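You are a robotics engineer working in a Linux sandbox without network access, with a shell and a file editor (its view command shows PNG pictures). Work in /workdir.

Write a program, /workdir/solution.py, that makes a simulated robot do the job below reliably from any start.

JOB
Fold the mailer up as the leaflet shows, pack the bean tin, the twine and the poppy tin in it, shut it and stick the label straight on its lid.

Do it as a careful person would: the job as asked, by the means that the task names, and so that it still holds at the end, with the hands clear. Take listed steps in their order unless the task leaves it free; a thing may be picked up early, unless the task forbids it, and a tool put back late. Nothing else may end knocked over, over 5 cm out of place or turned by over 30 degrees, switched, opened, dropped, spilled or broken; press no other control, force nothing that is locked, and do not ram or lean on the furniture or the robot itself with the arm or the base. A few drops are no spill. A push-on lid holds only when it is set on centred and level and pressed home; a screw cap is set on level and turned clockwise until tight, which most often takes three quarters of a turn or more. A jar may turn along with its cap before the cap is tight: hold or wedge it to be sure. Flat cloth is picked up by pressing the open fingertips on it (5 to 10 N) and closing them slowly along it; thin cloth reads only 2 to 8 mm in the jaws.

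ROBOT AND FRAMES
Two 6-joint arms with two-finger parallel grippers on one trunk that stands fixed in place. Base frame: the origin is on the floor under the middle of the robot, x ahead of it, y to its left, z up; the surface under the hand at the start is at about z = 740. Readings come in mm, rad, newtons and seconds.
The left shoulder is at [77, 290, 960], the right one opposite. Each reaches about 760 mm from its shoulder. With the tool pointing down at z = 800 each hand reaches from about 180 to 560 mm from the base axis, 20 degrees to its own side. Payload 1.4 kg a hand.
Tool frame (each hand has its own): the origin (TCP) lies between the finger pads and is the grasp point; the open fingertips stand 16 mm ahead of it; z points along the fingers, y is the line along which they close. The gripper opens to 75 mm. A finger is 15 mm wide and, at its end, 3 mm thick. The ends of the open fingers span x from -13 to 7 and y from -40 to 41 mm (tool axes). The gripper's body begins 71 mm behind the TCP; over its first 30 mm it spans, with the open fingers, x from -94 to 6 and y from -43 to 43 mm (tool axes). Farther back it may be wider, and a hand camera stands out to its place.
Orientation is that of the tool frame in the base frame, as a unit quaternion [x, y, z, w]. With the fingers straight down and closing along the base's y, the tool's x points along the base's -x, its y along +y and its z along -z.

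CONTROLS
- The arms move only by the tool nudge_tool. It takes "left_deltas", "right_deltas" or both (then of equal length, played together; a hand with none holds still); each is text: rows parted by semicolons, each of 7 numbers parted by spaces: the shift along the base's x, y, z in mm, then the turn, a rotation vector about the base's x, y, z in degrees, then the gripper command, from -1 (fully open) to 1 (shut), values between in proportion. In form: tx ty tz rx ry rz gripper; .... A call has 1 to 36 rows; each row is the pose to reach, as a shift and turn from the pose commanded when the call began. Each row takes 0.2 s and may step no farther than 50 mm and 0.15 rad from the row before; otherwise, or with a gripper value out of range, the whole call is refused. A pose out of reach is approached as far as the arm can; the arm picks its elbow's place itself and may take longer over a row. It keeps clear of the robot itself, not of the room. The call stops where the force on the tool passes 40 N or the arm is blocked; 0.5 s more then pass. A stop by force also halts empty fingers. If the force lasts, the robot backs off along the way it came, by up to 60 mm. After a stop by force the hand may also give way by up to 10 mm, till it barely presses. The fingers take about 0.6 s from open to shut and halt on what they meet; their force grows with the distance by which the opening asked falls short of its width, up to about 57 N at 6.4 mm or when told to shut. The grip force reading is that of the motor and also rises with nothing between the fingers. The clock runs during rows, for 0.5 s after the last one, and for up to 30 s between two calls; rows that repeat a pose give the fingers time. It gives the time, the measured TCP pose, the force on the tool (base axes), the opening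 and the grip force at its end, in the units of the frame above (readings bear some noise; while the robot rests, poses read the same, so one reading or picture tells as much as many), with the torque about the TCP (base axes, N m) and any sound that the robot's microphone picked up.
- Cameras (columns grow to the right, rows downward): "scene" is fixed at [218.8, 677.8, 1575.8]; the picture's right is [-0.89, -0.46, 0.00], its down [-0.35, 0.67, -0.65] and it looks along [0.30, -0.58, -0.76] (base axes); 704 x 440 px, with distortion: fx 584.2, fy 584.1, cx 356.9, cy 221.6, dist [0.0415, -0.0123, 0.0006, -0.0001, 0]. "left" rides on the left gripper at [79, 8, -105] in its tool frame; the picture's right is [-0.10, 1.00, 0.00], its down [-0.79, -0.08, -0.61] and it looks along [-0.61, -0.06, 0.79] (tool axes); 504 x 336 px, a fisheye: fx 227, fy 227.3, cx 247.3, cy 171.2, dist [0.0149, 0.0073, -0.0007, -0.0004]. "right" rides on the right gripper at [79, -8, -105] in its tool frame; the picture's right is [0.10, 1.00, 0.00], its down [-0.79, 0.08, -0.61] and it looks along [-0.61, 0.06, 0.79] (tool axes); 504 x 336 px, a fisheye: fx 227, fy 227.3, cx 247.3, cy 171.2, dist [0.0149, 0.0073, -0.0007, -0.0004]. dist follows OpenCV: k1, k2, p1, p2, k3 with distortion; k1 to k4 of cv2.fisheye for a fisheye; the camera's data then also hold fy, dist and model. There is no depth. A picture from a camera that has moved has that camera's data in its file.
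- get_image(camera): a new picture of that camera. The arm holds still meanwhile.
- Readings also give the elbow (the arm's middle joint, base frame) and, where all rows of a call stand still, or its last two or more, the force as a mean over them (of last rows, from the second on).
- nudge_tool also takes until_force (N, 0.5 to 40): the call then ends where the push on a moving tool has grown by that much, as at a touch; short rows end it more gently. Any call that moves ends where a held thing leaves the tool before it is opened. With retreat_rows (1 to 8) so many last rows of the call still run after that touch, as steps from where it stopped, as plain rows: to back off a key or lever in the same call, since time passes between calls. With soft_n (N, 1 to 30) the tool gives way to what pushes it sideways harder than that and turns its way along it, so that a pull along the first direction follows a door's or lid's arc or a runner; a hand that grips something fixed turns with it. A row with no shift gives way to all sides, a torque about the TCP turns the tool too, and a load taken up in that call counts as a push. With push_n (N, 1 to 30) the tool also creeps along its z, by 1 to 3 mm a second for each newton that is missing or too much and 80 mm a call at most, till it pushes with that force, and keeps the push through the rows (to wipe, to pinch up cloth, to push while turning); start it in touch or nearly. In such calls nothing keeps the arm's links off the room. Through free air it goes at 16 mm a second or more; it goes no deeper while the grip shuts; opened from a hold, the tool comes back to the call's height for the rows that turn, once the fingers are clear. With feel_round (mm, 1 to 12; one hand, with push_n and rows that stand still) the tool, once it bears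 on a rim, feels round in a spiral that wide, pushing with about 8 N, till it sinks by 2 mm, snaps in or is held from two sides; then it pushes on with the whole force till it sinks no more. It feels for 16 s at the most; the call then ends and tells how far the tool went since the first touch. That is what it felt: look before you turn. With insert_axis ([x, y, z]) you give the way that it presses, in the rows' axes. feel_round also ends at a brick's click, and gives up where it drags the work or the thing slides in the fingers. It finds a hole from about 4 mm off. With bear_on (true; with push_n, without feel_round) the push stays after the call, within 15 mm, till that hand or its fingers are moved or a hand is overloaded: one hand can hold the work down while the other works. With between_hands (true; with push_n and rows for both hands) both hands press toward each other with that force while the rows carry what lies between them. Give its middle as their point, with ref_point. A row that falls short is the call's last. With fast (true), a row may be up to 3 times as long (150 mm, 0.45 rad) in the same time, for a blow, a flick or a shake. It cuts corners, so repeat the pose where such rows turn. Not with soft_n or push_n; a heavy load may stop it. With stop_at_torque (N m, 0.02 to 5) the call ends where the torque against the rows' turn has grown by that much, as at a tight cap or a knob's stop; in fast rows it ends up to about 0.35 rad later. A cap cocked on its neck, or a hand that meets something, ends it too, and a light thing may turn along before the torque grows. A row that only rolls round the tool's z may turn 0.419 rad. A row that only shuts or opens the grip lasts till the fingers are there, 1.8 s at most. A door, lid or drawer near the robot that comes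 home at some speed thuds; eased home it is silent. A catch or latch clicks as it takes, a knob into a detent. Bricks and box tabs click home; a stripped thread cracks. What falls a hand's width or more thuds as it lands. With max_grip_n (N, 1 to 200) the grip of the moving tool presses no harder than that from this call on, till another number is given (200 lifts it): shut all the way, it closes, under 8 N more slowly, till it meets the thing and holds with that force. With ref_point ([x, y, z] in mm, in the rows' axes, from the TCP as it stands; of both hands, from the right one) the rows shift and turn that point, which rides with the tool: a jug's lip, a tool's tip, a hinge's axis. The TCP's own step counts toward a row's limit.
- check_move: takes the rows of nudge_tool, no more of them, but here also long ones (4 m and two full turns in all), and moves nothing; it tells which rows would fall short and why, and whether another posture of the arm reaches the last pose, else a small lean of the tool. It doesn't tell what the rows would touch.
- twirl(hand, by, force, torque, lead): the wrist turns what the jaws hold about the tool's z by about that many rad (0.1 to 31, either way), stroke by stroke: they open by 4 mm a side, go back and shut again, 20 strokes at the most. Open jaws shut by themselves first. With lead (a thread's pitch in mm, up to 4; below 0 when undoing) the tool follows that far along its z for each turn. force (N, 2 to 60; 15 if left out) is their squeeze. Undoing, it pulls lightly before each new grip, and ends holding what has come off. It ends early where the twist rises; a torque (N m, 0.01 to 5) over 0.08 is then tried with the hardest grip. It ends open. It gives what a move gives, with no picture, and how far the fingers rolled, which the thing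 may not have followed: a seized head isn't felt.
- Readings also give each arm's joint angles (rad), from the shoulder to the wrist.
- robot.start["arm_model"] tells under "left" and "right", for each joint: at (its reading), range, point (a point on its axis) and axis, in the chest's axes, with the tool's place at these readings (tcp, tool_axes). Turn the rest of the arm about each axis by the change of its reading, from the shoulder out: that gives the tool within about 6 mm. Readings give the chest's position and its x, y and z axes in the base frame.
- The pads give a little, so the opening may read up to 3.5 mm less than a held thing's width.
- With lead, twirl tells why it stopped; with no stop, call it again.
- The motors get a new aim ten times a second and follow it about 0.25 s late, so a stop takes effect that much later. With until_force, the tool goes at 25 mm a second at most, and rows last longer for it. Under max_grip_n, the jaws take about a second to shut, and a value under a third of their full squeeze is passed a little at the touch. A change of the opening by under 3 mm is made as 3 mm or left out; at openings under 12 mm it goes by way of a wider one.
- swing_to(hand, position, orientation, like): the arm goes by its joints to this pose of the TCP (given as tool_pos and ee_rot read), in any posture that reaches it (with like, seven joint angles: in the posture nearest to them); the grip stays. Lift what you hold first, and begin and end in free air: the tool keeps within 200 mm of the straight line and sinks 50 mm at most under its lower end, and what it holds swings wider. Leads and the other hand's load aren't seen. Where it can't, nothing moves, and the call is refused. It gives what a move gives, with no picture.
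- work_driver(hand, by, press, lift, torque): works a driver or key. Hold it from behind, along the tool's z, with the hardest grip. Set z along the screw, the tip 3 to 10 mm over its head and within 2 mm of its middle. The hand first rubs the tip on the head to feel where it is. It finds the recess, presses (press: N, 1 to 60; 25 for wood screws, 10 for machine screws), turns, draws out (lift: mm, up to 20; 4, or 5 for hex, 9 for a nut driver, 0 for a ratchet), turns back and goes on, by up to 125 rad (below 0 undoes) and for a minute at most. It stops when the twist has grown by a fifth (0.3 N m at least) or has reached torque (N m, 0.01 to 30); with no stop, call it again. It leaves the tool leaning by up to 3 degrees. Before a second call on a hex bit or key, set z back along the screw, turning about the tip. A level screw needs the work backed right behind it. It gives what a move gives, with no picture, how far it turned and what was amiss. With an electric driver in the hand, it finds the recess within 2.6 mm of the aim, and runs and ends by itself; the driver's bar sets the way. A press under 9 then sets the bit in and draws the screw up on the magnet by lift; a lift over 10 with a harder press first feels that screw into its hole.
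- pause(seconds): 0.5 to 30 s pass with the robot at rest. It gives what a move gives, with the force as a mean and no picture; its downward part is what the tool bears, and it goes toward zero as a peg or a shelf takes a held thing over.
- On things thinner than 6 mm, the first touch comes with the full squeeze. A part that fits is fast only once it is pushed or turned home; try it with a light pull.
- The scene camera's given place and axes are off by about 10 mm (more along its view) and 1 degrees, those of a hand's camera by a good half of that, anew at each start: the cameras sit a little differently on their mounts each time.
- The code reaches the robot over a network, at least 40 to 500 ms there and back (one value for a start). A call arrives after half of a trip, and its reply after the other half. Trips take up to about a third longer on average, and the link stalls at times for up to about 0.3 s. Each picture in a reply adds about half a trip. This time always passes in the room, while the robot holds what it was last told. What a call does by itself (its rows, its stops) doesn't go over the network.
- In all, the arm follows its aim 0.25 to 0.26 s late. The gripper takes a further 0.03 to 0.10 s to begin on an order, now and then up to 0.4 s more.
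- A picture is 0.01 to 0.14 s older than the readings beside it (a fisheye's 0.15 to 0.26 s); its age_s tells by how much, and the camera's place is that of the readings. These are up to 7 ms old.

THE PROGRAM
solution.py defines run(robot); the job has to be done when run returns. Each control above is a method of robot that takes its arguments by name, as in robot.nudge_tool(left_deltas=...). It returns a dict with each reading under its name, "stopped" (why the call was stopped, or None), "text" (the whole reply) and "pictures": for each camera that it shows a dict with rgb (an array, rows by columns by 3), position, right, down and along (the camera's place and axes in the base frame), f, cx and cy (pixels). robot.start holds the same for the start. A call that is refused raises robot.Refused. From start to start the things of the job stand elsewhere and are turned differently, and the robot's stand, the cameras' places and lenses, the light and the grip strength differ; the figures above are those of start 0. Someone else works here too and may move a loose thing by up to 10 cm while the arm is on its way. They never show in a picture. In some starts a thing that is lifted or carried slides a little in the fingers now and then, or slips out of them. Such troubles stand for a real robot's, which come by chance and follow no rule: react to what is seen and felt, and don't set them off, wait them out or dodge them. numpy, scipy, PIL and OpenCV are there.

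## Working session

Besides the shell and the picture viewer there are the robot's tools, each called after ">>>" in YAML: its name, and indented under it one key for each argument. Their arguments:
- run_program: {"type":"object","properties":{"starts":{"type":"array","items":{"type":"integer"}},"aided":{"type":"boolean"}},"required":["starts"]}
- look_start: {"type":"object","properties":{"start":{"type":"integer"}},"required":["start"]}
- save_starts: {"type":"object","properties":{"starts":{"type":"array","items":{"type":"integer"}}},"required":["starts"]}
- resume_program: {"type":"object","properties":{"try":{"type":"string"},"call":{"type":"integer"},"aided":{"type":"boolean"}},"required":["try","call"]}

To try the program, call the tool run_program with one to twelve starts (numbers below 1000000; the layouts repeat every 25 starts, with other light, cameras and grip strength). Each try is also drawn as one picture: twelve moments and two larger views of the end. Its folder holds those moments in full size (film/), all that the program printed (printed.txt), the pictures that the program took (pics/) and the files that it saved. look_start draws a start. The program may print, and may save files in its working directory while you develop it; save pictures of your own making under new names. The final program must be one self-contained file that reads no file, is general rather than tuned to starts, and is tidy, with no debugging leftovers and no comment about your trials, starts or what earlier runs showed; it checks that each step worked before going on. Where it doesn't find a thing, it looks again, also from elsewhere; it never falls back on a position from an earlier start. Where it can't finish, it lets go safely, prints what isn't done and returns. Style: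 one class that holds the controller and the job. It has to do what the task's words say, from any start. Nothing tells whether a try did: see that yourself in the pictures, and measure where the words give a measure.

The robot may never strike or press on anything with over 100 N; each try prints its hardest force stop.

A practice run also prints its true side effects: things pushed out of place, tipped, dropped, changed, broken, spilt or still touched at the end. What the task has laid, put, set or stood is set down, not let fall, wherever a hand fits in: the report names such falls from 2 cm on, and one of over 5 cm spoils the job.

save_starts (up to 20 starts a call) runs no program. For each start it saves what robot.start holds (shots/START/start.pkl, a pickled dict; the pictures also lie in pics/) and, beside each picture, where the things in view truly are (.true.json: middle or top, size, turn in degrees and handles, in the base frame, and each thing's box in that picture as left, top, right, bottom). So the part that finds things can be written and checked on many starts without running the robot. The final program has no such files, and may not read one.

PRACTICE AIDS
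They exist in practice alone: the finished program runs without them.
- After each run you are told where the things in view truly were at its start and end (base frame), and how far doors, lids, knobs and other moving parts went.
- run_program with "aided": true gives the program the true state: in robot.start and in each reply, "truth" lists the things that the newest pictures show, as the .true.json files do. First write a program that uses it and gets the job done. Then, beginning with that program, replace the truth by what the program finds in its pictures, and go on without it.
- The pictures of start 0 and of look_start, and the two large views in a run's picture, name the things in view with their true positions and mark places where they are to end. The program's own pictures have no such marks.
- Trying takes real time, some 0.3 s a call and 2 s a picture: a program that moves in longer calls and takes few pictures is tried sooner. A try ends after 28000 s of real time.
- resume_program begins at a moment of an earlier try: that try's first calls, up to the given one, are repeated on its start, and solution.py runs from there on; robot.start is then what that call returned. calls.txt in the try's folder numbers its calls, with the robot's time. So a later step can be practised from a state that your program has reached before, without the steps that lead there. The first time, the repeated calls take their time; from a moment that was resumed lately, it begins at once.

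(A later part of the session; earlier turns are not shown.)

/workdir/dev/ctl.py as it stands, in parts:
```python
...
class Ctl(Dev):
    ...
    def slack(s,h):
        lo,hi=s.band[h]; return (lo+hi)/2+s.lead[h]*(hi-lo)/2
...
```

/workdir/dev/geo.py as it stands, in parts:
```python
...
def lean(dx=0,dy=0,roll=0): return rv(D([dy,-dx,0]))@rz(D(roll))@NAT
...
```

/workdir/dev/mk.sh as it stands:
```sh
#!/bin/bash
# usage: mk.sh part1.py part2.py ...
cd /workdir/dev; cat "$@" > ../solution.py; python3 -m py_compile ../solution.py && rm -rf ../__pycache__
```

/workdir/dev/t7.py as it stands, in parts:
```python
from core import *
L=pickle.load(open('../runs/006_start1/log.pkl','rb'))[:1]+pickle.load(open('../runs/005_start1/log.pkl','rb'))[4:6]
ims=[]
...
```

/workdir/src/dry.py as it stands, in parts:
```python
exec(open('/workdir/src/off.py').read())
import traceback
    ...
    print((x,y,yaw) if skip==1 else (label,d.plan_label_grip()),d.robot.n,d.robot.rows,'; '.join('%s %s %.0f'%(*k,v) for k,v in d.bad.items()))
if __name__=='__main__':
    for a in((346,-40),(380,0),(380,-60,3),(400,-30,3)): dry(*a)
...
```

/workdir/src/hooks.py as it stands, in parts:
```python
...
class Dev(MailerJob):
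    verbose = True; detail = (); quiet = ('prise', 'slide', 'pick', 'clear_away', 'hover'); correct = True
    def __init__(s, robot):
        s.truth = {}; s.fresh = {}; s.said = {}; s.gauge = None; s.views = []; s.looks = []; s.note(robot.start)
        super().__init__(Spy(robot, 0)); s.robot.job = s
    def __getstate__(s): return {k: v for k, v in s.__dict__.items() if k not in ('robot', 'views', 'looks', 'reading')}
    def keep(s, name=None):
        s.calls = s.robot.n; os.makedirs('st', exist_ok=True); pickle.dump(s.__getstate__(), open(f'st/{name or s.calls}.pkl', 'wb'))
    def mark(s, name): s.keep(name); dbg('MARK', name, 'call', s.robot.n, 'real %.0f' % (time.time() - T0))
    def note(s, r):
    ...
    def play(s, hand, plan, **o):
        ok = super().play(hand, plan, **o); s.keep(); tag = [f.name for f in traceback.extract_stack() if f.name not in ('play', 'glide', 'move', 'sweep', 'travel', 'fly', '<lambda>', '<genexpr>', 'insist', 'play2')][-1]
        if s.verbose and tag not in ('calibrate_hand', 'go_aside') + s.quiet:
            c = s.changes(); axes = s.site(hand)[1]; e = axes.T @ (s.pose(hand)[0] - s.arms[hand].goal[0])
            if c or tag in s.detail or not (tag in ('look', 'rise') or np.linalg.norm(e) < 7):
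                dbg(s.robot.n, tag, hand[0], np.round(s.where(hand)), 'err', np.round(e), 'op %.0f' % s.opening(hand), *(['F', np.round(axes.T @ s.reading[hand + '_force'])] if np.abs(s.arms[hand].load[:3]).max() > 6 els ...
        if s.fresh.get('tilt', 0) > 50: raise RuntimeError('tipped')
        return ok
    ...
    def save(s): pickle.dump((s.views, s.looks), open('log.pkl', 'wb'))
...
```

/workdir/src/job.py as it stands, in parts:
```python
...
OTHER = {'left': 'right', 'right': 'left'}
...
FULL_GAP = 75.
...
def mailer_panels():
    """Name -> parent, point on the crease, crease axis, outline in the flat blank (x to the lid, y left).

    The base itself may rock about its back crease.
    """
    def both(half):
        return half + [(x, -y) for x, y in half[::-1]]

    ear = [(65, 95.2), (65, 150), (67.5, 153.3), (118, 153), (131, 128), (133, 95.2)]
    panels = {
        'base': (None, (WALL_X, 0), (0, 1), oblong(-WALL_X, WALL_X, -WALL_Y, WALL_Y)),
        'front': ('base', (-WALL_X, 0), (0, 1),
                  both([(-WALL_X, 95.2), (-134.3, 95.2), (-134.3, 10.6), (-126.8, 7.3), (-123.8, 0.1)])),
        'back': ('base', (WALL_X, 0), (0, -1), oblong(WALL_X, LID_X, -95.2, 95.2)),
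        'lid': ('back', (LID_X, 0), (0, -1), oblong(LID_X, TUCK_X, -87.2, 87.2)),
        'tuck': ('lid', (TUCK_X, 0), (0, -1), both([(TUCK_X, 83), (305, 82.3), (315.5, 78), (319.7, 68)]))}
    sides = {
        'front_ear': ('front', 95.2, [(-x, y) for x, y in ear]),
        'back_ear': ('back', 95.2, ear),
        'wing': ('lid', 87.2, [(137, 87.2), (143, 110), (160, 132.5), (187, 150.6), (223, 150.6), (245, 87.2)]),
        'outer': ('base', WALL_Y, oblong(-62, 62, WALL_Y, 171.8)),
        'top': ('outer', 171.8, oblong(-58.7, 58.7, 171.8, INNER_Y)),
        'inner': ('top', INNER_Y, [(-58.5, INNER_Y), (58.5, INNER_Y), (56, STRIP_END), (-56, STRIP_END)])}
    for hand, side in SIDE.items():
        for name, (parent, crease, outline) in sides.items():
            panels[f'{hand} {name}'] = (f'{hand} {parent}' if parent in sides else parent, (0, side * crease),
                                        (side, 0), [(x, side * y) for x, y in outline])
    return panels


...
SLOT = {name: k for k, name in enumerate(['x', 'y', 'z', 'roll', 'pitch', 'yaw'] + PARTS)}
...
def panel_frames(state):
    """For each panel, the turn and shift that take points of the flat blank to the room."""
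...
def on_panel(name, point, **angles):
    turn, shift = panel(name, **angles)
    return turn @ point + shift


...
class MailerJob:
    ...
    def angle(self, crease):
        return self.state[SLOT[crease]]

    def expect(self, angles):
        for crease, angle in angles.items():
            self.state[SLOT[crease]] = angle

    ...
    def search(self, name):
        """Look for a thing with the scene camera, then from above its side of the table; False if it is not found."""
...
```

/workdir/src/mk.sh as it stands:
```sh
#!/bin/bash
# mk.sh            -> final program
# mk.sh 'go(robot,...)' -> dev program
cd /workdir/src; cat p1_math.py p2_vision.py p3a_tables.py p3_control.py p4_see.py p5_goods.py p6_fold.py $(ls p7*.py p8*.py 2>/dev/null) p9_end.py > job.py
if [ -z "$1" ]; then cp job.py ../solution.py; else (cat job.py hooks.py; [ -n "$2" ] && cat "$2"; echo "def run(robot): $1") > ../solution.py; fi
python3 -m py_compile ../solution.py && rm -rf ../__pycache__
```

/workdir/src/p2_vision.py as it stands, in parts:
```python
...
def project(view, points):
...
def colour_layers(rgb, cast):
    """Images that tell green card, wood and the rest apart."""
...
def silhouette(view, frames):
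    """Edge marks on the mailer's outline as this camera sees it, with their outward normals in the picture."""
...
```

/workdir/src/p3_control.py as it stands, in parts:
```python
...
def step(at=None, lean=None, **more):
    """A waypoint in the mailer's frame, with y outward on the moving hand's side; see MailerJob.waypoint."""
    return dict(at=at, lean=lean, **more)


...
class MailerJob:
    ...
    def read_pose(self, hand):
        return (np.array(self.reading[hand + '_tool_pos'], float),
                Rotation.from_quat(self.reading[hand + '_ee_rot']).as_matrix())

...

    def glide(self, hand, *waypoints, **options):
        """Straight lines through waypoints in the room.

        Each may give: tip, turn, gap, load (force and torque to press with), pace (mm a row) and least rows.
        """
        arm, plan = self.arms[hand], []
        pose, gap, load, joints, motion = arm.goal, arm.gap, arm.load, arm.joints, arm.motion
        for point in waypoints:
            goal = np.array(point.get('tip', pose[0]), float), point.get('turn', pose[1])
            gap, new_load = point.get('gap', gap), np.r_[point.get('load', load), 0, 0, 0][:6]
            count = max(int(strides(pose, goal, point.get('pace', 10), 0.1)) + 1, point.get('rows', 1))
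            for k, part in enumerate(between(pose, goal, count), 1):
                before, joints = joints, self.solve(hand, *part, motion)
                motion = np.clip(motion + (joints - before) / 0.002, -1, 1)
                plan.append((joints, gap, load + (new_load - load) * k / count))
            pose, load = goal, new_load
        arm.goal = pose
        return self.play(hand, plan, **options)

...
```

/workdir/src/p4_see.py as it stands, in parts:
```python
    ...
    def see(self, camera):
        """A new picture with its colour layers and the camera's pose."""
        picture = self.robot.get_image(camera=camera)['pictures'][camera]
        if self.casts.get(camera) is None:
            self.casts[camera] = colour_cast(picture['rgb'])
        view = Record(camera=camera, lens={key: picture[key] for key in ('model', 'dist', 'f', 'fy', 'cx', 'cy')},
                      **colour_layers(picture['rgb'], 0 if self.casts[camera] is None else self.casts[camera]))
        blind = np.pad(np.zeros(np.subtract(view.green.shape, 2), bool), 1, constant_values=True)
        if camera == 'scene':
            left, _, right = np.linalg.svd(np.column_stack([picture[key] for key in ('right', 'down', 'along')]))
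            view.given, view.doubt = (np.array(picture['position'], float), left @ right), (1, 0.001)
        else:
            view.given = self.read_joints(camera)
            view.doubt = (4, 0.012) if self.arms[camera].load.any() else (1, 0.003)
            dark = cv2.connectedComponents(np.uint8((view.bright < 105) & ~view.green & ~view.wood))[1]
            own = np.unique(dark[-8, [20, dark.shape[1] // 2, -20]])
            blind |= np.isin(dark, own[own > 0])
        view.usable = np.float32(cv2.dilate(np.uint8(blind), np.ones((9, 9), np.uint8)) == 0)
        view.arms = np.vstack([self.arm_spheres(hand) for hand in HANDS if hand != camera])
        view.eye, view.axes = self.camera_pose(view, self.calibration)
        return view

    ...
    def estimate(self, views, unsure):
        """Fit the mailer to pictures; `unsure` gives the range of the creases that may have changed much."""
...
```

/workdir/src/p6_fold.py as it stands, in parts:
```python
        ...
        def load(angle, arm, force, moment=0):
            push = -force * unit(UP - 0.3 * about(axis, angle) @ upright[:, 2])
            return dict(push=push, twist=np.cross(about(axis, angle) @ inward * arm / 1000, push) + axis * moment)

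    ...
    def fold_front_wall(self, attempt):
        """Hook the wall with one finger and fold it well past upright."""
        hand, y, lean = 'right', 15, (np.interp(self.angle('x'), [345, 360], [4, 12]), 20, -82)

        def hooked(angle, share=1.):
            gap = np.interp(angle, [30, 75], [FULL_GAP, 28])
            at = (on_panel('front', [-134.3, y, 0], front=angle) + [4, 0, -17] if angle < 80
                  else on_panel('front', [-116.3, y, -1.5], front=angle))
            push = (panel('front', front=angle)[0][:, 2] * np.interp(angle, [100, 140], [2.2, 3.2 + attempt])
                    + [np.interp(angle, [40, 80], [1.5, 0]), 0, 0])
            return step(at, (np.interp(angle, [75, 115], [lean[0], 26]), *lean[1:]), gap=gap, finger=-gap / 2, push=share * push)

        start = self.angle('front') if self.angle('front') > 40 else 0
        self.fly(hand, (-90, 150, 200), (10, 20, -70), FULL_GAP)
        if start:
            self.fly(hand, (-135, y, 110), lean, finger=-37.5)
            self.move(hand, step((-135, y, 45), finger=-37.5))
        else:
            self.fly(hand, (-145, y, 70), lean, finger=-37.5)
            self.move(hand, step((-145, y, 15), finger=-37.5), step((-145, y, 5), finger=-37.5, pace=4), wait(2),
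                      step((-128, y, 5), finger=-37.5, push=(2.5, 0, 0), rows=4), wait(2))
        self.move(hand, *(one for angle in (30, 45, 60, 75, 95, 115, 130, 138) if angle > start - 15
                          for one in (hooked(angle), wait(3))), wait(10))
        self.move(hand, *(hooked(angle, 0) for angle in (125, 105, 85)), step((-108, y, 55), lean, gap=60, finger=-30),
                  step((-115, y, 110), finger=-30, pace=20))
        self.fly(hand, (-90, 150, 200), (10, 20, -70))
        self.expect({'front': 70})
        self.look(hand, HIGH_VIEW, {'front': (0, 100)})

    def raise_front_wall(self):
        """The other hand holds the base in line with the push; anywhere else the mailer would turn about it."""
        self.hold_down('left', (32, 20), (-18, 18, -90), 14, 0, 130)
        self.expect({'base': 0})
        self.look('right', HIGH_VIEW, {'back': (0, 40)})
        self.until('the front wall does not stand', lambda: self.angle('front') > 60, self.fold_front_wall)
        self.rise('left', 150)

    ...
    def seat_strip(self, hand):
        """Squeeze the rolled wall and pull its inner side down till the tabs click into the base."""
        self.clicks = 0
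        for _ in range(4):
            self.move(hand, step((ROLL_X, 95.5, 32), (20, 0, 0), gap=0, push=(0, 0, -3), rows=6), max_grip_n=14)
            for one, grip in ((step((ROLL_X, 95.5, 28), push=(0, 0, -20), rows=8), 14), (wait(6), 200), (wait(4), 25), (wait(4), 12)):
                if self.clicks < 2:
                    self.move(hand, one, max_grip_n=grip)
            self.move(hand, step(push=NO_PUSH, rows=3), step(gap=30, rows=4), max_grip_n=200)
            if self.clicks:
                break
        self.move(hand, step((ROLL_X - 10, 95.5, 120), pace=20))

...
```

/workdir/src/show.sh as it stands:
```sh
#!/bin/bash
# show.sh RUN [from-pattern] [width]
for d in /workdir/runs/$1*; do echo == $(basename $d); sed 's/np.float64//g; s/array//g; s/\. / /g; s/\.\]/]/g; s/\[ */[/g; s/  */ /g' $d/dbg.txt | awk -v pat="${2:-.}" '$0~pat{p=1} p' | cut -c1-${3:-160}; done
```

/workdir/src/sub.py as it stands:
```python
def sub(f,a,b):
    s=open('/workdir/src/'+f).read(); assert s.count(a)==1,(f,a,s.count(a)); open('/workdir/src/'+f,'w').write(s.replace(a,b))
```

>>> resume_program:
  try: "074_start5"
  call: 282
  aided: true

```text
start 5: the program ran to its end; ended at 677 s after 29 calls; force stops 0; side effects: seed box is still touched; picture: runs/077_start5/film.png
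truly, at the start (base frame, mm): mailer middle [338.0, 90.0, 741.0], turned -72.0 degrees; bean tin middle [409.0, -267.0, 748.0], turned -84.0 degrees; mailer inside top [342.0, 91.0, 743.0], turned -72.0 degrees; twine middle [505.0, -284.0, 749.0], turned -120.0 degrees; poppy tin middle [306.0, -339.0, 748.0], turned 155.0 degrees; label middle [563.0, 354.0, 815.0], turned -117.0 degrees; mailer right inner wall middle [404.0, -114.0, 741.0], turned to 0.0 degrees (shut 90.0, open 0.0); mailer front wall middle [245.0, 59.0, 741.0], turned to 0.0 degrees (shut 90.0, open 0.0); mailer right wall top middle [392.0, -77.0, 741.0], turned to 0.0 degrees (shut 90.0, open 0.0); mailer left outer wall middle [296.0, 218.0, 741.0], turned to 0.0 degrees (shut 90.0, open 0.0); mailer back wall middle [431.0, 120.0, 741.0], turned to -0.0 degrees (shut 90.0, open 0.0); mailer left front ear middle [208.0, 176.0, 741.0], turned to -0.0 degrees (shut 90.0, open 0.0); mailer right outer wall middle [380.0, -39.0, 741.0], turned to 0.0 degrees (shut 90.0, open 0.0); mailer right front ear middle [284.0, -57.0, 741.0], turned to -0.0 degrees (shut 90.0, open 0.0); mailer left back ear middle [392.0, 236.0, 741.0], turned to 0.0 degrees (shut 90.0, open 0.0); mailer left wall top middle [284.0, 256.0, 741.0], turned to 0.0 degrees (shut 90.0, open 0.0)
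truly, at the end (base frame, mm): mailer middle [415.0, -34.0, 743.0], turned -90.0 degrees; bean tin middle [575.0, -284.0, 748.0], turned 0.0 degrees; mailer inside top [419.0, -34.0, 744.0], turned -90.0 degrees; twine middle [496.0, -358.0, 749.0], turned -119.0 degrees; poppy tin middle [573.0, -356.0, 748.0], turned -180.0 degrees; label middle [563.0, 354.0, 815.0], turned -117.0 degrees; mailer back wall middle [511.0, -34.0, 753.0], turned to 19.0 degrees (shut 90.0, open 0.0); mailer left back ear middle [510.0, 88.0, 752.0], turned to -0.0 degrees (shut 90.0, open 0.0); mailer left outer wall middle [416.0, 101.0, 743.0], turned to 0.2 degrees (shut 90.0, open 0.0); mailer front wall middle [339.0, -33.0, 777.0], turned to 66.5 degrees (shut 90.0, open 0.0); mailer left front ear middle [341.0, 89.0, 776.0], turned to -0.1 degrees (shut 90.0, open 0.0); mailer left wall top middle [416.0, 141.0, 743.0], turned to -1.2 degrees (shut 90.0, open 0.0); mailer lid middle [603.0, -35.0, 782.0], turned to -0.8 degrees (shut 90.0, open 0.0); mailer right back ear middle [509.0, -157.0, 752.0], turned to 0.1 degrees (shut 90.0, open 0.0); mailer right outer wall middle [414.0, -169.0, 743.0], turned to 0.1 degrees (shut 90.0, open 0.0); mailer left lid wing middle [604.0, 80.0, 782.0], turned to -0.0 degrees (shut 90.0, open 0.0)
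truly, parts that move: mailer right inner wall turns from 90 (shut) to 0 (open) degrees: 0 at the start, 0 to 22.1 on the way, 22 at the end; mailer front wall turns from 90 (shut) to 0 (open) degrees: 0 at the start, 0 to 115.5 on the way, 66.5 at the end; mailer right wall top turns from 90 (shut) to 0 (open) degrees: 0 at the start, -0.1 to 0 on the way, -0.1 at the end; mailer left outer wall turns from 90 (shut) to 0 (open) degrees: 0 at the start, 0 to 0.6 on the way, 0.2 at the end; mailer back wall turns from 90 (shut) to 0 (open) degrees: -0 at the start, -0 to 20.5 on the way, 19 at the end; mailer left front ear turns from 90 (shut) to 0 (open) degrees: -0 at the start, -0.1 to -0 on the way, -0.1 at the end; mailer right outer wall turns from 90 (shut) to 0 (open) degrees: 0 at the start, 0 to 0.2 on the way, 0.1 at the end; mailer right front ear turns from 90 (shut) to 0 (open) degrees: -0 at the start, -0 to 0.3 on the way, 0.2 at the end
```

```bash
cd /workdir; src/show.sh 077 . 170
```

```text
== 077_start5
air F [-10 6 -4] at [86.5 -17 146.5] below [3 4 3]
down F [6 -3 2] at [32.1 20.9 4.5] below [2 1 8]
bear F [3 -2 17] at [33.4 20.7 0.3] below [12 -21 63]
right moved F [-7 5 16] at [32.8 20.6 0.1] below [11 -21 63]
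right moved F [-8 4 16] at [32.8 20.6 0.1] below [11 -21 63]
291 LOOK r 236 0.59 | off: back+17 front-4 | back=19 x=404 tilt=0
looked F [-7 5 16] at [33.9 19.8 0.1] below [11 -21 63]
 r [-111 25 11] [1 -2 3] F [-7 3 17] at [33.7 19.6 0.1] below [11 -21 63]
 r [-89 19 11] [-8 -5 3] F [-6 4 17] at [33.8 19.6 0.1] below [11 -21 63]
 r [-89 19 11] [-9 -4 2] F [-6 5 17] at [33.8 19.6 0.1] below [11 -21 63]
 r [-78 18 40] [-2 -1 -9] front=45 F [-5 4 17] at [34.2 19.5 0.1] below [12 -21 63]
 r [-70 18 50] [-10 -5 -1] front=66 x=407 F [-3 2 16] at [35.4 19.8 0 ] below [13 -21 63]
 r [-55 17 56] [4 4 -2] front=78 F [-3 3 16] at [35.5 19.7 -0.1] below [13 -21 63]
 r [-30 17 42] [-12 -4 7] front=112 F [-4 2 16] at [35.5 19.7 -0.2] below [13 -21 63]
 r [-27 18 41] [-14 -5 12] front=115 F [-3 2 17] at [35.6 19.6 -0.2] below [13 -21 63]
 r [-27 18 41] [-13 -5 12] F [-3 2 16] at [35.6 19.6 -0.2] below [13 -21 63]
 r [-27 18 41] [-13 -5 11] F [-3 2 16] at [35.6 19.6 -0.2] below [13 -21 63]
 >> 304 ['stopped in row 4 (right hand): the held thing left the tool; the commanded pose is now the measured one']
 r [-71 17 61] [6 5 -4] front=66 yaw=0 F [-6 3 1] at [35.9 19.5 5.5] below [13 -21 68]
311 LOOK r 230 0.65 front=44 | off: back+15 front-22 | 
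END 311 real 65
```

```bash
cd /workdir/src
python3 - <<'E'
from sub import sub
sub('p3_control.py', """            slipped = re.search(r'row (\\d+).*left the tool', self.reading['text'])
            if slipped:
                arm.sent, rows = self.read_pose(hand), batch[int(slipped[1]) - 1:] + rows
            elif self.reading['stopped'] or 'out of reach' in self.reading['text']:
                arm.astray = not self.reading['stopped']
                break
""", """            stopped, text = self.reading['stopped'], self.reading['text']
            slipped = re.search(r'row (\\d+).*left the tool', text)
            if stopped:
                arm.sent = self.read_pose(hand)
                self.press_again(OTHER[hand])
            if slipped:
                rows = batch[int(slipped[1]) - 1:] + rows
            elif stopped or 'out of reach' in text:
                arm.astray = not stopped
                break
""")
sub('p3_control.py', """    def glide(self, hand, *waypoints, **options):""", """    def press_again(self, hand):
        \"\"\"A stop of either hand makes both go slack.\"\"\"
        arm = self.arms[hand]
        arm.sent = self.read_pose(hand)
        if arm.load.any() and not self.reviving:
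            self.reviving = True
            self.play(hand, [(arm.joints, arm.gap, arm.load * share) for share in (0.5, 1)])
            self.reviving = False

    def glide(self, hand, *waypoints, **options):""")
sub('p3_control.py', "        self.clicks = 0\n", "        self.clicks = 0\n        self.reviving = False\n")
sub('hooks.py', "verbose = True; ", "verbose = True; reviving = False; ")
sub('p6_fold.py', "gap = np.interp(angle, [30, 75], [FULL_GAP, 28])", "gap = np.interp(angle, [30, 75], [FULL_GAP, 42])")
sub('p6_fold.py', "else on_panel('front', [-116.3, y, -1.5], front=angle))", "else on_panel('front', [-119, y, -1.5], front=angle))")
sub('p6_fold.py', "[75, 115], [lean[0], 26])", "[75, 115], [lean[0], 22])")
sub('p6_fold.py', "(30, 45, 60, 75, 95, 115, 130, 138)", "(30, 45, 60, 75, 95, 115, 130)")
sub('p6_fold.py', "for angle in (125, 105, 85)), step((-108, y, 55), lean, gap=60, finger=-30),", "for angle in (115, 100, 85)), step((-112, y, 55), lean, gap=60, finger=-30),")
sub('p6_fold.py', "lambda: self.angle('front') > 60", "lambda: self.angle('front') > 54")
sub('p6_fold.py', "self.expect({'front': 70})", "self.expect({'front': 66})")
E
cat off.py; cat p2_vision.py | sed -n 1,205p
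```

```text
import pickle,json,glob,time,sys
exec(open('/workdir/src/job.py').read())
np.set_printoptions(precision=1,suppress=True,linewidth=200)
class Fake:
    Refused=ValueError
    def __init__(s,start): s.start=start
    def get_image(s,camera): return s.start
# ---------------------------------------------------------------- pictures

CARD_TINT = np.array([0.46, 0.21])      # logs of green over red and of green over blue, in white light
MAP_CORNER, MAP_CELL, MAP_SIZE = np.array([60., -620]), 4., (225, 320)


def project(view, points):
    lens = view.lens
    x, y, z = np.moveaxis((np.asarray(points, float) - view.eye) @ view.axes, -1, 0)
    k = lens['dist']
    if lens['model'] == 'fisheye':
        radius = np.hypot(x, y) + 1e-9
        angle = np.arctan2(radius, z)
        scale = angle * np.polyval([*k[3::-1], 1], angle ** 2) / radius
    else:
        z = np.maximum(z, 1e-6)
        scale = np.polyval([k[1], k[0], 1], np.minimum((x * x + y * y) / z ** 2, 2)) / z
    return np.stack([lens['cx'] + lens['f'] * x * scale, lens['cy'] + lens['fy'] * y * scale], -1)


def sight_lines(view, pixels):
    """Unit vectors from the camera through these pixels."""
    lens = view.lens
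    x, y = (pixels[..., 0] - lens['cx']) / lens['f'], (pixels[..., 1] - lens['cy']) / lens['fy']
    fisheye = lens['model'] == 'fisheye'
    terms = [*lens['dist'][3 if fisheye else 1::-1], 1]
    seen = radius = np.hypot(x, y) + 1e-9
    for _ in range(5):
        radius = seen / np.polyval(terms, radius ** 2)
    angle = radius if fisheye else np.arctan(radius)
    return np.stack([x * np.sin(angle) / seen, y * np.sin(angle) / seen, np.cos(angle)], -1) @ view.axes.T


def onto_level(view, lines, height=TABLE):
    """Where lines of sight meet a level plane (x and y)."""
    return view.eye[:2] + lines[..., :2] * (height - view.eye[2]) / np.minimum(lines[..., 2:], -1e-3)


def sample(image, pixels):
    flat = np.asarray(pixels, np.float32).reshape(len(pixels), -1, 2)
    return cv2.remap(image, flat, None, cv2.INTER_LINEAR).reshape(pixels.shape[:-1])


def tints(rgb):
    smooth = cv2.GaussianBlur(rgb.astype(np.float32), (0, 0), 0.7) + 4
    return smooth, np.log(smooth[..., 1:2] / smooth[..., ::2])


def colour_cast(rgb):
    """The camera's colour cast, from the green card."""
    smooth, tint = tints(rgb)
    card = (tint[..., 0] > 0.28) & (tint[..., 1] > 0) & (smooth[..., 1] > 70)
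    return np.median(tint[card], axis=0) - CARD_TINT if card.sum() > 5000 else None


def colour_layers(rgb, cast):
    """Images that tell green card, wood and the rest apart."""
    smooth, tint = tints(rgb)
    over_red, over_blue = np.moveaxis(tint - cast, -1, 0).astype(np.float32)
    bright = smooth[..., 1]
    green = (over_red > 0.22) & (over_blue > 0.07) & (bright > 22)
    wood = (over_red < -0.05) & (over_red > -0.35) & (over_blue > 0.11) & (over_blue < 0.6) & (bright > 35)
    return dict(over_red=over_red, over_blue=over_blue, bright=bright, green=green, wood=wood,
                excess=bright * (1 - np.exp(-over_red)))


def map_points():
    cells = np.stack(np.indices(MAP_SIZE), -1) * MAP_CELL + MAP_CORNER
    return np.dstack([cells, np.full(MAP_SIZE, TABLE)])


def drawn(outlines):
    """A map of the table with these outlines filled in."""
    image = np.zeros(MAP_SIZE, np.uint8)
    for outline in outlines:
        cells = (np.asarray(outline)[:, :2] - MAP_CORNER) / MAP_CELL
        cv2.fillPoly(image, [np.round(cells[:, ::-1] * 16).clip(-3e4, 3e4).astype(np.int32)], 1, shift=4)
    return image


def from_above(view, layer):
    return sample(np.float32(layer), project(view, map_points()))


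# ---------------------------------------------------------------- fitting the mailer to pictures

def edge_marks(spacing=7):
    """Points along all panel edges: their panel, place in the flat blank and direction."""
    parts, places, directions = [], [], []
    for part, (*_, outline) in enumerate(PANELS.values()):
        corners = np.array([(x, y, 0) for x, y in outline])
        for start, end in zip(corners, np.roll(corners, -1, axis=0)):
            count = int(np.linalg.norm(end - start) // spacing)
            parts += [part] * count
            places += [start + (end - start) * (k + 0.5) / count for k in range(count)]
            directions += [unit(end - start)] * count
    return np.array(parts), np.array(places), np.array(directions)


def blank_raster():
    """Which panel each square millimetre of the flat blank belongs to, as a bit."""
    raster = np.zeros((480, 520), np.int32)
    for part, (*_, outline) in enumerate(PANELS.values()):
        filled = cv2.fillPoly(np.zeros(raster.shape, np.uint8),
                              [np.int32(np.round((np.array(outline) + RASTER_ZERO)[:, ::-1] * 16))], 1, shift=4)
        raster |= filled.astype(np.int32) << part
    return raster


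def carried_by():
    """[panel, crease]: whether folding that crease moves that panel."""
    table = np.eye(len(PARTS), dtype=bool)
    for part, parent in enumerate(PARENTS):
        if parent is not None:
            table[part] |= table[parent]
    return table


RASTER_ZERO = np.array([145, 260])
MARK_PARTS, MARK_PLACES, MARK_DIRECTIONS = edge_marks()
RASTER, CARRIED = blank_raster(), carried_by()


def depths(frames, eye, lines):
    """[panel, line]: how far along each line of sight each panel is met (inf: not at all)."""
    turns, shifts = frames
    start = np.einsum('kij,ki->kj', turns, eye - shifts)[:, None]
    along = lines @ turns
    depth = -start[..., 2] / (along[..., 2] + 1e-12)
    cells = np.clip(start[..., :2] + depth[..., None] * along[..., :2] + RASTER_ZERO + 0.5,
                    0, np.array(RASTER.shape) - 1).astype(int)
    hit = RASTER[cells[..., 0], cells[..., 1]] >> np.arange(len(PARTS))[:, None] & 1
    return np.where((hit > 0) & (depth > 0), depth, np.inf)


def unhidden(view, lines, distances):
    """Whether things this far along the lines of sight are clear of the arms."""
    offsets = view.arms[:, :3] - view.eye
    along = lines @ offsets.T
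    aside = (offsets ** 2).sum(1) - along ** 2
    return ~((aside < view.arms[:, 3] ** 2) & (along > 0) & (along < np.reshape(distances, (-1, 1)))).any(1)


def silhouette(view, frames):
    """Edge marks on the mailer's outline as this camera sees it, with their outward normals in the picture."""
    turns, shifts = frames[0][MARK_PARTS], frames[1][MARK_PARTS]
    middle = np.einsum('nij,nj->ni', turns, MARK_PLACES) + shifts
    facing = np.sign(((view.eye - middle) * turns[..., 2]).sum(1, keepdims=True))
    points = middle + facing * turns[..., 2] * CARD / 2
    pixels = project(view, middle)
    tangents = project(view, middle + np.einsum('nij,nj->ni', turns, MARK_DIRECTIONS)) - pixels
    normals = tangents[:, ::-1] * [1, -1] / (np.linalg.norm(tangents, axis=1, keepdims=True) + 1e-9)
    ahead, behind = (np.isfinite(depths(frames, view.eye, sight_lines(view, pixels + normals * k))).any(0)
                     for k in (2.5, -2.5))
    distances = np.linalg.norm(middle - view.eye, axis=1)
    keep = ((ahead != behind) & (sample(view.usable, pixels) > 0.99)
            & unhidden(view, (middle - view.eye) / distances[:, None], distances))
    return MARK_PARTS[keep], points[keep], np.where(ahead[:, None], -normals, normals)[keep]


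def edge_offsets(view, pixels, normals, reach):
    """How far along each normal the green ends, and how far that edge is trusted."""
    offsets = np.arange(-reach - 3, reach + 3.01, 0.5)
    line = pixels[:, None] + offsets[:, None] * normals[:, None]
    over_red, excess = sample(view.over_red, line), sample(view.excess, line)
    fall = excess[:, 4:-8] - excess[:, 8:-4]
    score = np.where((over_red[:, :-12] > 0.24) & (over_red[:, 12:] < 0.12), fall, 0)
    best = (score * (1 - 0.3 * np.abs(offsets[6:-6]) / reach)).argmax(1).clip(1, fall.shape[1] - 2)
    rows = np.arange(len(best))
    before, peak, after = fall[rows, best - 1], fall[rows, best], fall[rows, best + 1]
    fine = np.clip((before - after) / (2 * (before + after - 2 * peak) - 1e-9), -1, 1)
    trust = np.where(over_red[rows, best + 12] < -0.05, 1, 0.25) * (score[rows, best] > 0)
    return offsets[6:-6][best] + fine / 2, trust


def corrected(view, change):
    """The view with its camera shifted (mm) and turned (rad)."""
    return Record(**{**vars(view), 'eye': view.eye + change[:3], 'axes': rotation(change[3:]) @ view.axes})


def fit_edges(views, state, spread, reaches):
    """Fit the state (known to within spread) and each camera's pose to the edges of the green card."""
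    size = len(state)
    scale = np.concatenate([spread, *(np.repeat(view.doubt, 3) for view in views)])
    solution = np.zeros(len(scale))
    for reach in reaches:
        change = solution * scale
        frames = panel_frames(state + change[:size])
        axes = np.einsum('kij,kj->ki', frames[0], CREASE_AXES)
        pivots = np.einsum('kij,kj->ki', frames[0], CREASE_POINTS) + frames[1]
        blocks, misses, trusts = [], [], []
        for k, view in enumerate(views):
            own = slice(size + 6 * k, size + 6 * k + 6)
            view = corrected(view, change[own])
            parts, points, normals = silhouette(view, frames)
            if len(parts) == 0:
                continue
            pixels = project(view, points)
            miss, trust = edge_offsets(view, pixels, normals, reach)
            slope = np.column_stack([((project(view, points + step) - pixels) * normals).sum(1) for step in np.eye(3)])
            block = np.zeros((len(parts), len(scale)))
            block[:, :3] = slope
            block[:, 3:6] = np.radians(np.cross(points - state[:3], slope) @ yawed(state[5]))
            block[:, 6:size] = np.radians((np.cross(points[:, None] - pivots, slope[:, None]) * axes).sum(2)) * CARRIED[parts]
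            block[:, own] = -np.hstack([slope, np.cross(points - view.eye, slope)])
```

```bash
cd /workdir/src; sed -n 205,262p p2_vision.py; cat > redo.py <<'E'
# redo.py RUN [look numbers]: re-fit logged looks offline; overlay in /tmp/a.png (yellow fit, red truth)
exec(open('/workdir/src/off.py').read())
from PIL import Image
def short(k): return k.replace('left ', 'L').replace('right ', 'R').replace('front_ear', 'fe').replace('back_ear', 'be')
def load(run):
    d = glob.glob(f'/workdir/runs/{run}*')[0]; V, L = pickle.load(open(d + '/log.pkl', 'rb'))
    P = sorted(glob.glob(d + '/pics/*.png'), key=lambda p: int(p.split('/')[-1].split('_')[0])); P = P[len(P) - (max(v['index'] for v in V) + 1):]
    return d, {v['index']: v for v in V}, L, P
def view(v, P):
    rgb = np.array(Image.open(P[v['index']]).convert('RGB')); assert v['camera'] in P[v['index']]
    w = Record(**{k: v[k] for k in ('camera', 'lens', 'eye', 'axes', 'doubt', 'arms')}, **colour_layers(rgb, v['cast'] if v['cast'] is not None else 0), rgb=rgb)
    w.usable = usable_part(w); return w
def truth(look, V):
    t = {}
    for i in look['views']: t.update(V[i]['fresh'])
    return {k: x for k, x in t.items() if k in SLOT}
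def draw(views, states, out='/tmp/a.png'):
    ims = []
    for w in views:
        im = w.rgb.copy()
        for st, col in zip(states, ((255, 0, 0), (255, 255, 0))):
            for p in project(w, silhouette(w, panel_frames(st))[1]): cv2.circle(im, tuple(np.int32(p)), 1, col, -1)
        ims.append(cv2.resize(im, (int(im.shape[1] * 336 / im.shape[0]), 336)))
    return np.hstack(ims)
J = MailerJob.__new__(MailerJob)
def refit(look, V, P, views=None):
    views = views or [view(V[i], P) for i in look['views']]; J.state = look['prior'].copy(); return views, J.estimate(views, look['unsure'])
if __name__ == '__main__':
    d, V, L, P = load(sys.argv[1]); rows = []
    for n, look in enumerate(L):
        call = V[look['views'][-1]]['call']
        if len(sys.argv) > 2 and str(call) not in sys.argv[2:]: continue
        views, fit = refit(look, V, P); t = truth(look, V); st = fit.state.copy()
        for k, x in t.items(): st[SLOT[k]] = x
        print(call, fit.found, '%.2f' % fit.share, ' '.join('%s%+.0f' % (short(k), fit.state[SLOT[k]] - x) for k, x in t.items() if abs(fit.state[SLOT[k]] - x) > 2.5), '| base %.0f' % fit.state[SLOT['base']])
        if len(sys.argv) > 2: rows.append(draw(views, [st, fit.state]))
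    if rows: Image.fromarray(np.vstack(rows[-3:])).save('/tmp/a.png')
E
python3 - <<'E'
from sub import sub
sub('p4_see.py', """        blind = np.pad(np.zeros(np.subtract(view.green.shape, 2), bool), 1, constant_values=True)
""", "")
sub('p4_see.py', """            dark = cv2.connectedComponents(np.uint8((view.bright < 105) & ~view.green & ~view.wood))[1]
            own = np.unique(dark[-8, [20, dark.shape[1] // 2, -20]])
            blind |= np.isin(dark, own[own > 0])
        view.usable = np.float32(cv2.dilate(np.uint8(blind), np.ones((9, 9), np.uint8)) == 0)
""", """        view.usable = usable_part(view)
""")
sub('p2_vision.py', """def map_points():""", '''def usable_part(view):
    """The picture without its rim and without the gripper that carries the camera."""
    blind = np.pad(np.zeros(np.subtract(view.green.shape, 2), bool), 1, constant_values=True)
    if view.camera != 'scene':
        dark = cv2.connectedComponents(np.uint8((view.bright < 105) & ~view.green & ~view.wood))[1]
        own = np.unique(dark[-8, [20, dark.shape[1] // 2, -20]])
        blind |= np.isin(dark, own[own > 0])
    return np.float32(cv2.dilate(np.uint8(blind), np.ones((9, 9), np.uint8)) == 0)


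def map_points():''')
E
./mk.sh; python3 redo.py 077 291 311
```

```text
            block[:, own] = -np.hstack([slope, np.cross(points - view.eye, slope)])
            blocks.append(block * scale), misses.append(miss), trusts.append(trust)
        if not blocks:
            return Record(state=state, found=0, share=0, spread=spread)
        block, miss, trust = np.vstack(blocks), np.concatenate(misses), np.concatenate(trusts)
        move, noise = np.zeros(len(scale)), max(1, reach / 4)
        for _ in range(4):
            weight = trust / (1 + ((miss - block @ move) / noise) ** 2) ** 2 / noise ** 2
            normal = block.T @ (block * weight[:, None]) + np.eye(len(scale))
            move = np.linalg.solve(normal, block.T @ (weight * miss) - solution)
        solution += move
    found = int(((trust > 0) & (np.abs(miss - block @ move) < 1.5)).sum())
    change, covariance = solution * scale, np.linalg.inv(normal) * np.outer(scale, scale)
    return Record(state=state + change[:size], spread=np.sqrt(np.diag(covariance))[:size], found=found,
                  share=found / len(miss), camera=change[size:size + 6], camera_cover=covariance[size:size + 6, size:size + 6])


def green_votes(view):
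    """1 where a picture shows card, -1 where it shows the table, near 0 where something else may hide either."""
    return np.where(view.green, 1, np.where(view.wood, -1, -0.25 * (view.bright > 90))) * view.usable


def best_state(views, candidates):
    """The candidate whose silhouette covers the green best."""
    scores = np.zeros(len(candidates))
    frames = [panel_frames(state) for state in candidates]
    corners = np.vstack([np.vstack(panel_outlines(state)) for state in candidates])
    for view in views:
        pixels = project(view, corners)
        low, high = (np.clip(bound, 0, view.bright.shape[::-1]).astype(int) for bound in (pixels.min(0) - 15, pixels.max(0) + 15))
        grid = np.stack(np.meshgrid(*(np.arange(a, b, 4) for a, b in zip(low, high))), -1).reshape(-1, 2)
        votes, lines = green_votes(view)[grid[:, 1], grid[:, 0]], sight_lines(view, grid)
        keep = (votes != 0) & ((votes > 0) | unhidden(view, lines, np.inf))
        scores += [np.isfinite(depths(frame, view.eye, lines[keep])).any(0) @ votes[keep] for frame in frames]
    return candidates[int(scores.argmax())]


def search_table(view, state, yaws):
    """The state moved to wherever on the table its silhouette matches the green best."""
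    votes, best = np.pad(from_above(view, green_votes(view)), 60), (-np.inf, state)
    for yaw in yaws:
        trial = state.copy()
        trial[5] += yaw
        shadow = drawn(onto_level(view, outline - view.eye) for outline in panel_outlines(trial))
        column, row, width, height = cv2.boundingRect(shadow)
        if width > 0:
            match = cv2.matchTemplate(votes, np.float32(shadow[row:row + height, column:column + width]), cv2.TM_CCORR)
            trial[:2] += (np.array(np.unravel_index(match.argmax(), match.shape)) - 60 - [row, column]) * MAP_CELL
            best = max(best, (match.max(), trial), key=lambda pair: pair[0])
    return best[1]


# ---------------------------------------------------------------- the goods and the label

TIN = np.array([(x, y, z) for x in (-35, 35) for y in (-24, 24) for z in (10, 16)], float)      # its coloured lid
REEL = np.array([(*level(angle)[:2] * 27, z) for angle in range(0, 360, 15) for z in (2, 17)])
GOODS = {'bean tin': TIN, 'twine': REEL, 'poppy tin': TIN}
LABEL_LENGTH, LABEL_WIDTH, FEEDER_HEIGHT = 91., 110., 75.
291 236 0.59 back+17 Louter-3 front-4 Ltop-3 lid+3 | base 21
311 230 0.65 back+15 front-22 Ltop-4 lid+3 | base 20
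```

View /tmp/a.png

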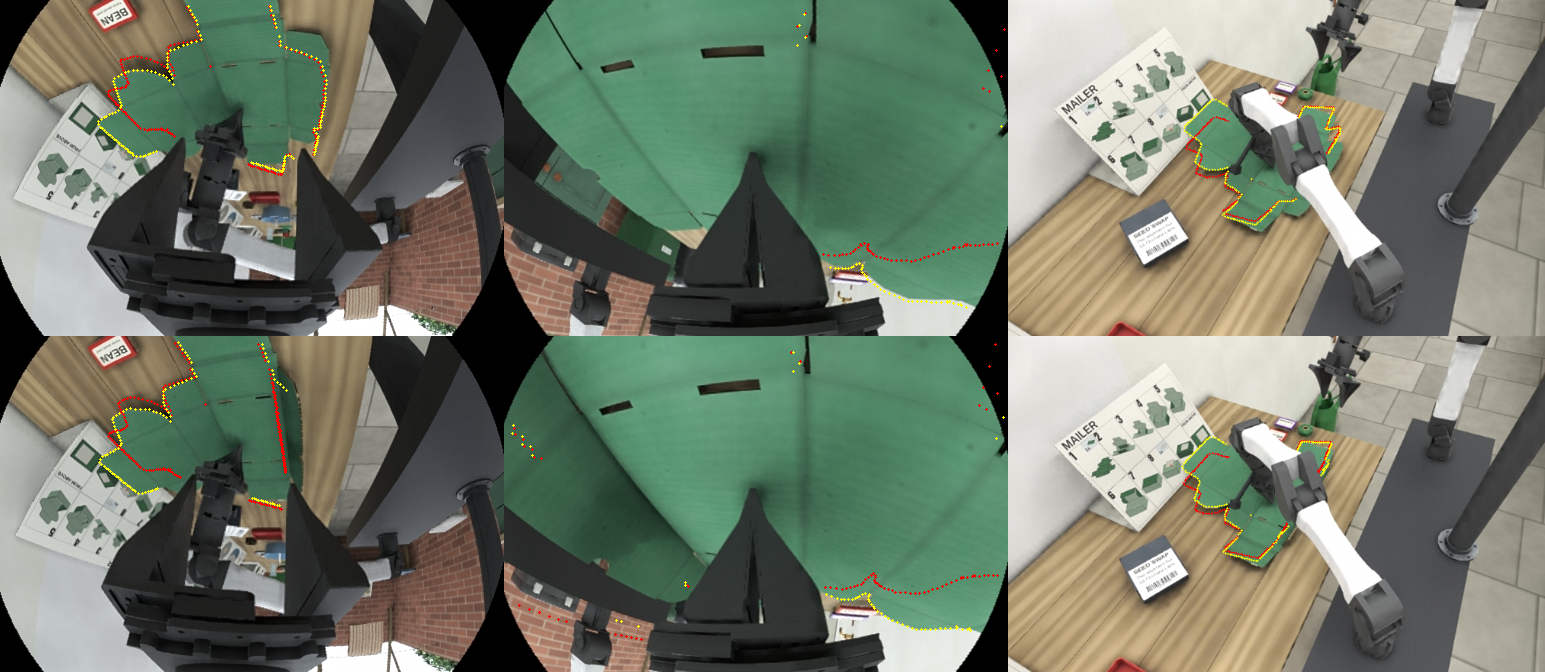

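```bash
cd /workdir/src; ./mk.sh "go(robot,'074_start5/break_creases|074_start2/break_creases',first='raise_front_wall',limit=2400)"
```

```text
(no output)
```

>>> resume_program:
  try: "074_start5"
  call: 282
  aided: true

```text
start 5: the program ran to its end; ended at 1496 s after 350 calls; force stops 0; side effects: none; picture: runs/078_start5/film.png
truly, at the start (base frame, mm): mailer middle [338.0, 90.0, 741.0], turned -72.0 degrees; bean tin middle [409.0, -267.0, 748.0], turned -84.0 degrees; mailer inside top [342.0, 91.0, 743.0], turned -72.0 degrees; twine middle [505.0, -284.0, 749.0], turned -120.0 degrees; poppy tin middle [306.0, -339.0, 748.0], turned 155.0 degrees; label middle [563.0, 354.0, 815.0], turned -117.0 degrees; mailer right inner wall middle [404.0, -114.0, 741.0], turned to 0.0 degrees (shut 90.0, open 0.0); mailer front wall middle [245.0, 59.0, 741.0], turned to 0.0 degrees (shut 90.0, open 0.0); mailer right wall top middle [392.0, -77.0, 741.0], turned to 0.0 degrees (shut 90.0, open 0.0); mailer left outer wall middle [296.0, 218.0, 741.0], turned to 0.0 degrees (shut 90.0, open 0.0); mailer back wall middle [431.0, 120.0, 741.0], turned to -0.0 degrees (shut 90.0, open 0.0); mailer left front ear middle [208.0, 176.0, 741.0], turned to -0.0 degrees (shut 90.0, open 0.0); mailer right outer wall middle [380.0, -39.0, 741.0], turned to 0.0 degrees (shut 90.0, open 0.0); mailer right front ear middle [284.0, -57.0, 741.0], turned to -0.0 degrees (shut 90.0, open 0.0); mailer left back ear middle [392.0, 236.0, 741.0], turned to 0.0 degrees (shut 90.0, open 0.0); mailer left wall top middle [284.0, 256.0, 741.0], turned to 0.0 degrees (shut 90.0, open 0.0)
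truly, at the end (base frame, mm): mailer middle [392.0, -38.0, 741.0], turned -92.0 degrees; bean tin middle [419.0, -65.0, 751.0], turned 90.0 degrees; mailer inside top [396.0, -39.0, 743.0], turned -92.0 degrees; twine middle [365.0, -65.0, 752.0], turned -120.0 degrees; poppy tin middle [387.0, -5.0, 751.0], turned -180.0 degrees; label middle [563.0, 354.0, 815.0], turned -117.0 degrees; mailer right lid wing middle [425.0, -123.0, 875.0], turned to 98.4 degrees (shut 90.0, open 0.0); mailer tuck flap middle [458.0, -41.0, 967.0], turned to -0.2 degrees (shut 90.0, open 0.0); mailer right wall top middle [388.0, -133.0, 815.0], turned to 80.8 degrees (shut 90.0, open 0.0); mailer lid middle [456.0, -41.0, 874.0], turned to -0.9 degrees (shut 90.0, open 0.0); mailer front wall middle [330.0, -36.0, 778.0], turned to 89.9 degrees (shut 90.0, open 0.0); mailer right inner wall middle [388.0, -130.0, 780.0], turned to 98.6 degrees (shut 90.0, open 0.0); mailer left lid wing middle [432.0, 42.0, 875.0], turned to 101.3 degrees (shut 90.0, open 0.0); mailer right outer wall middle [388.0, -137.0, 778.0], turned to 89.7 degrees (shut 90.0, open 0.0); mailer left wall top middle [395.0, 57.0, 815.0], turned to 82.6 degrees (shut 90.0, open 0.0); mailer back wall middle [454.0, -41.0, 778.0], turned to 89.3 degrees (shut 90.0, open 0.0)
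truly, parts that move: mailer right inner wall turns from 90 (shut) to 0 (open) degrees: 0 at the start, 0 to 110.1 on the way, 98.6 at the end; mailer front wall turns from 90 (shut) to 0 (open) degrees: 0 at the start, 0 to 126.5 on the way, 89.9 at the end; mailer right wall top turns from 90 (shut) to 0 (open) degrees: 0 at the start, -0.1 to 97.2 on the way, 80.8 at the end; mailer left outer wall turns from 90 (shut) to 0 (open) degrees: 0 at the start, -0.9 to 90.3 on the way, 89.7 at the end; mailer back wall turns from 90 (shut) to 0 (open) degrees: -0 at the start, -0 to 151.2 on the way, 89.3 at the end; mailer left front ear turns from 90 (shut) to 0 (open) degrees: -0 at the start, -0.1 to 156.6 on the way, 89.6 at the end; mailer right outer wall turns from 90 (shut) to 0 (open) degrees: 0 at the start, 0 to 90.3 on the way, 89.7 at the end; mailer right front ear turns from 90 (shut) to 0 (open) degrees: -0 at the start, -0 to 156.2 on the way, 89.6 at the end
Stopped: the left wing is not in. Not done: the wings, shutting the lid, the label.
```

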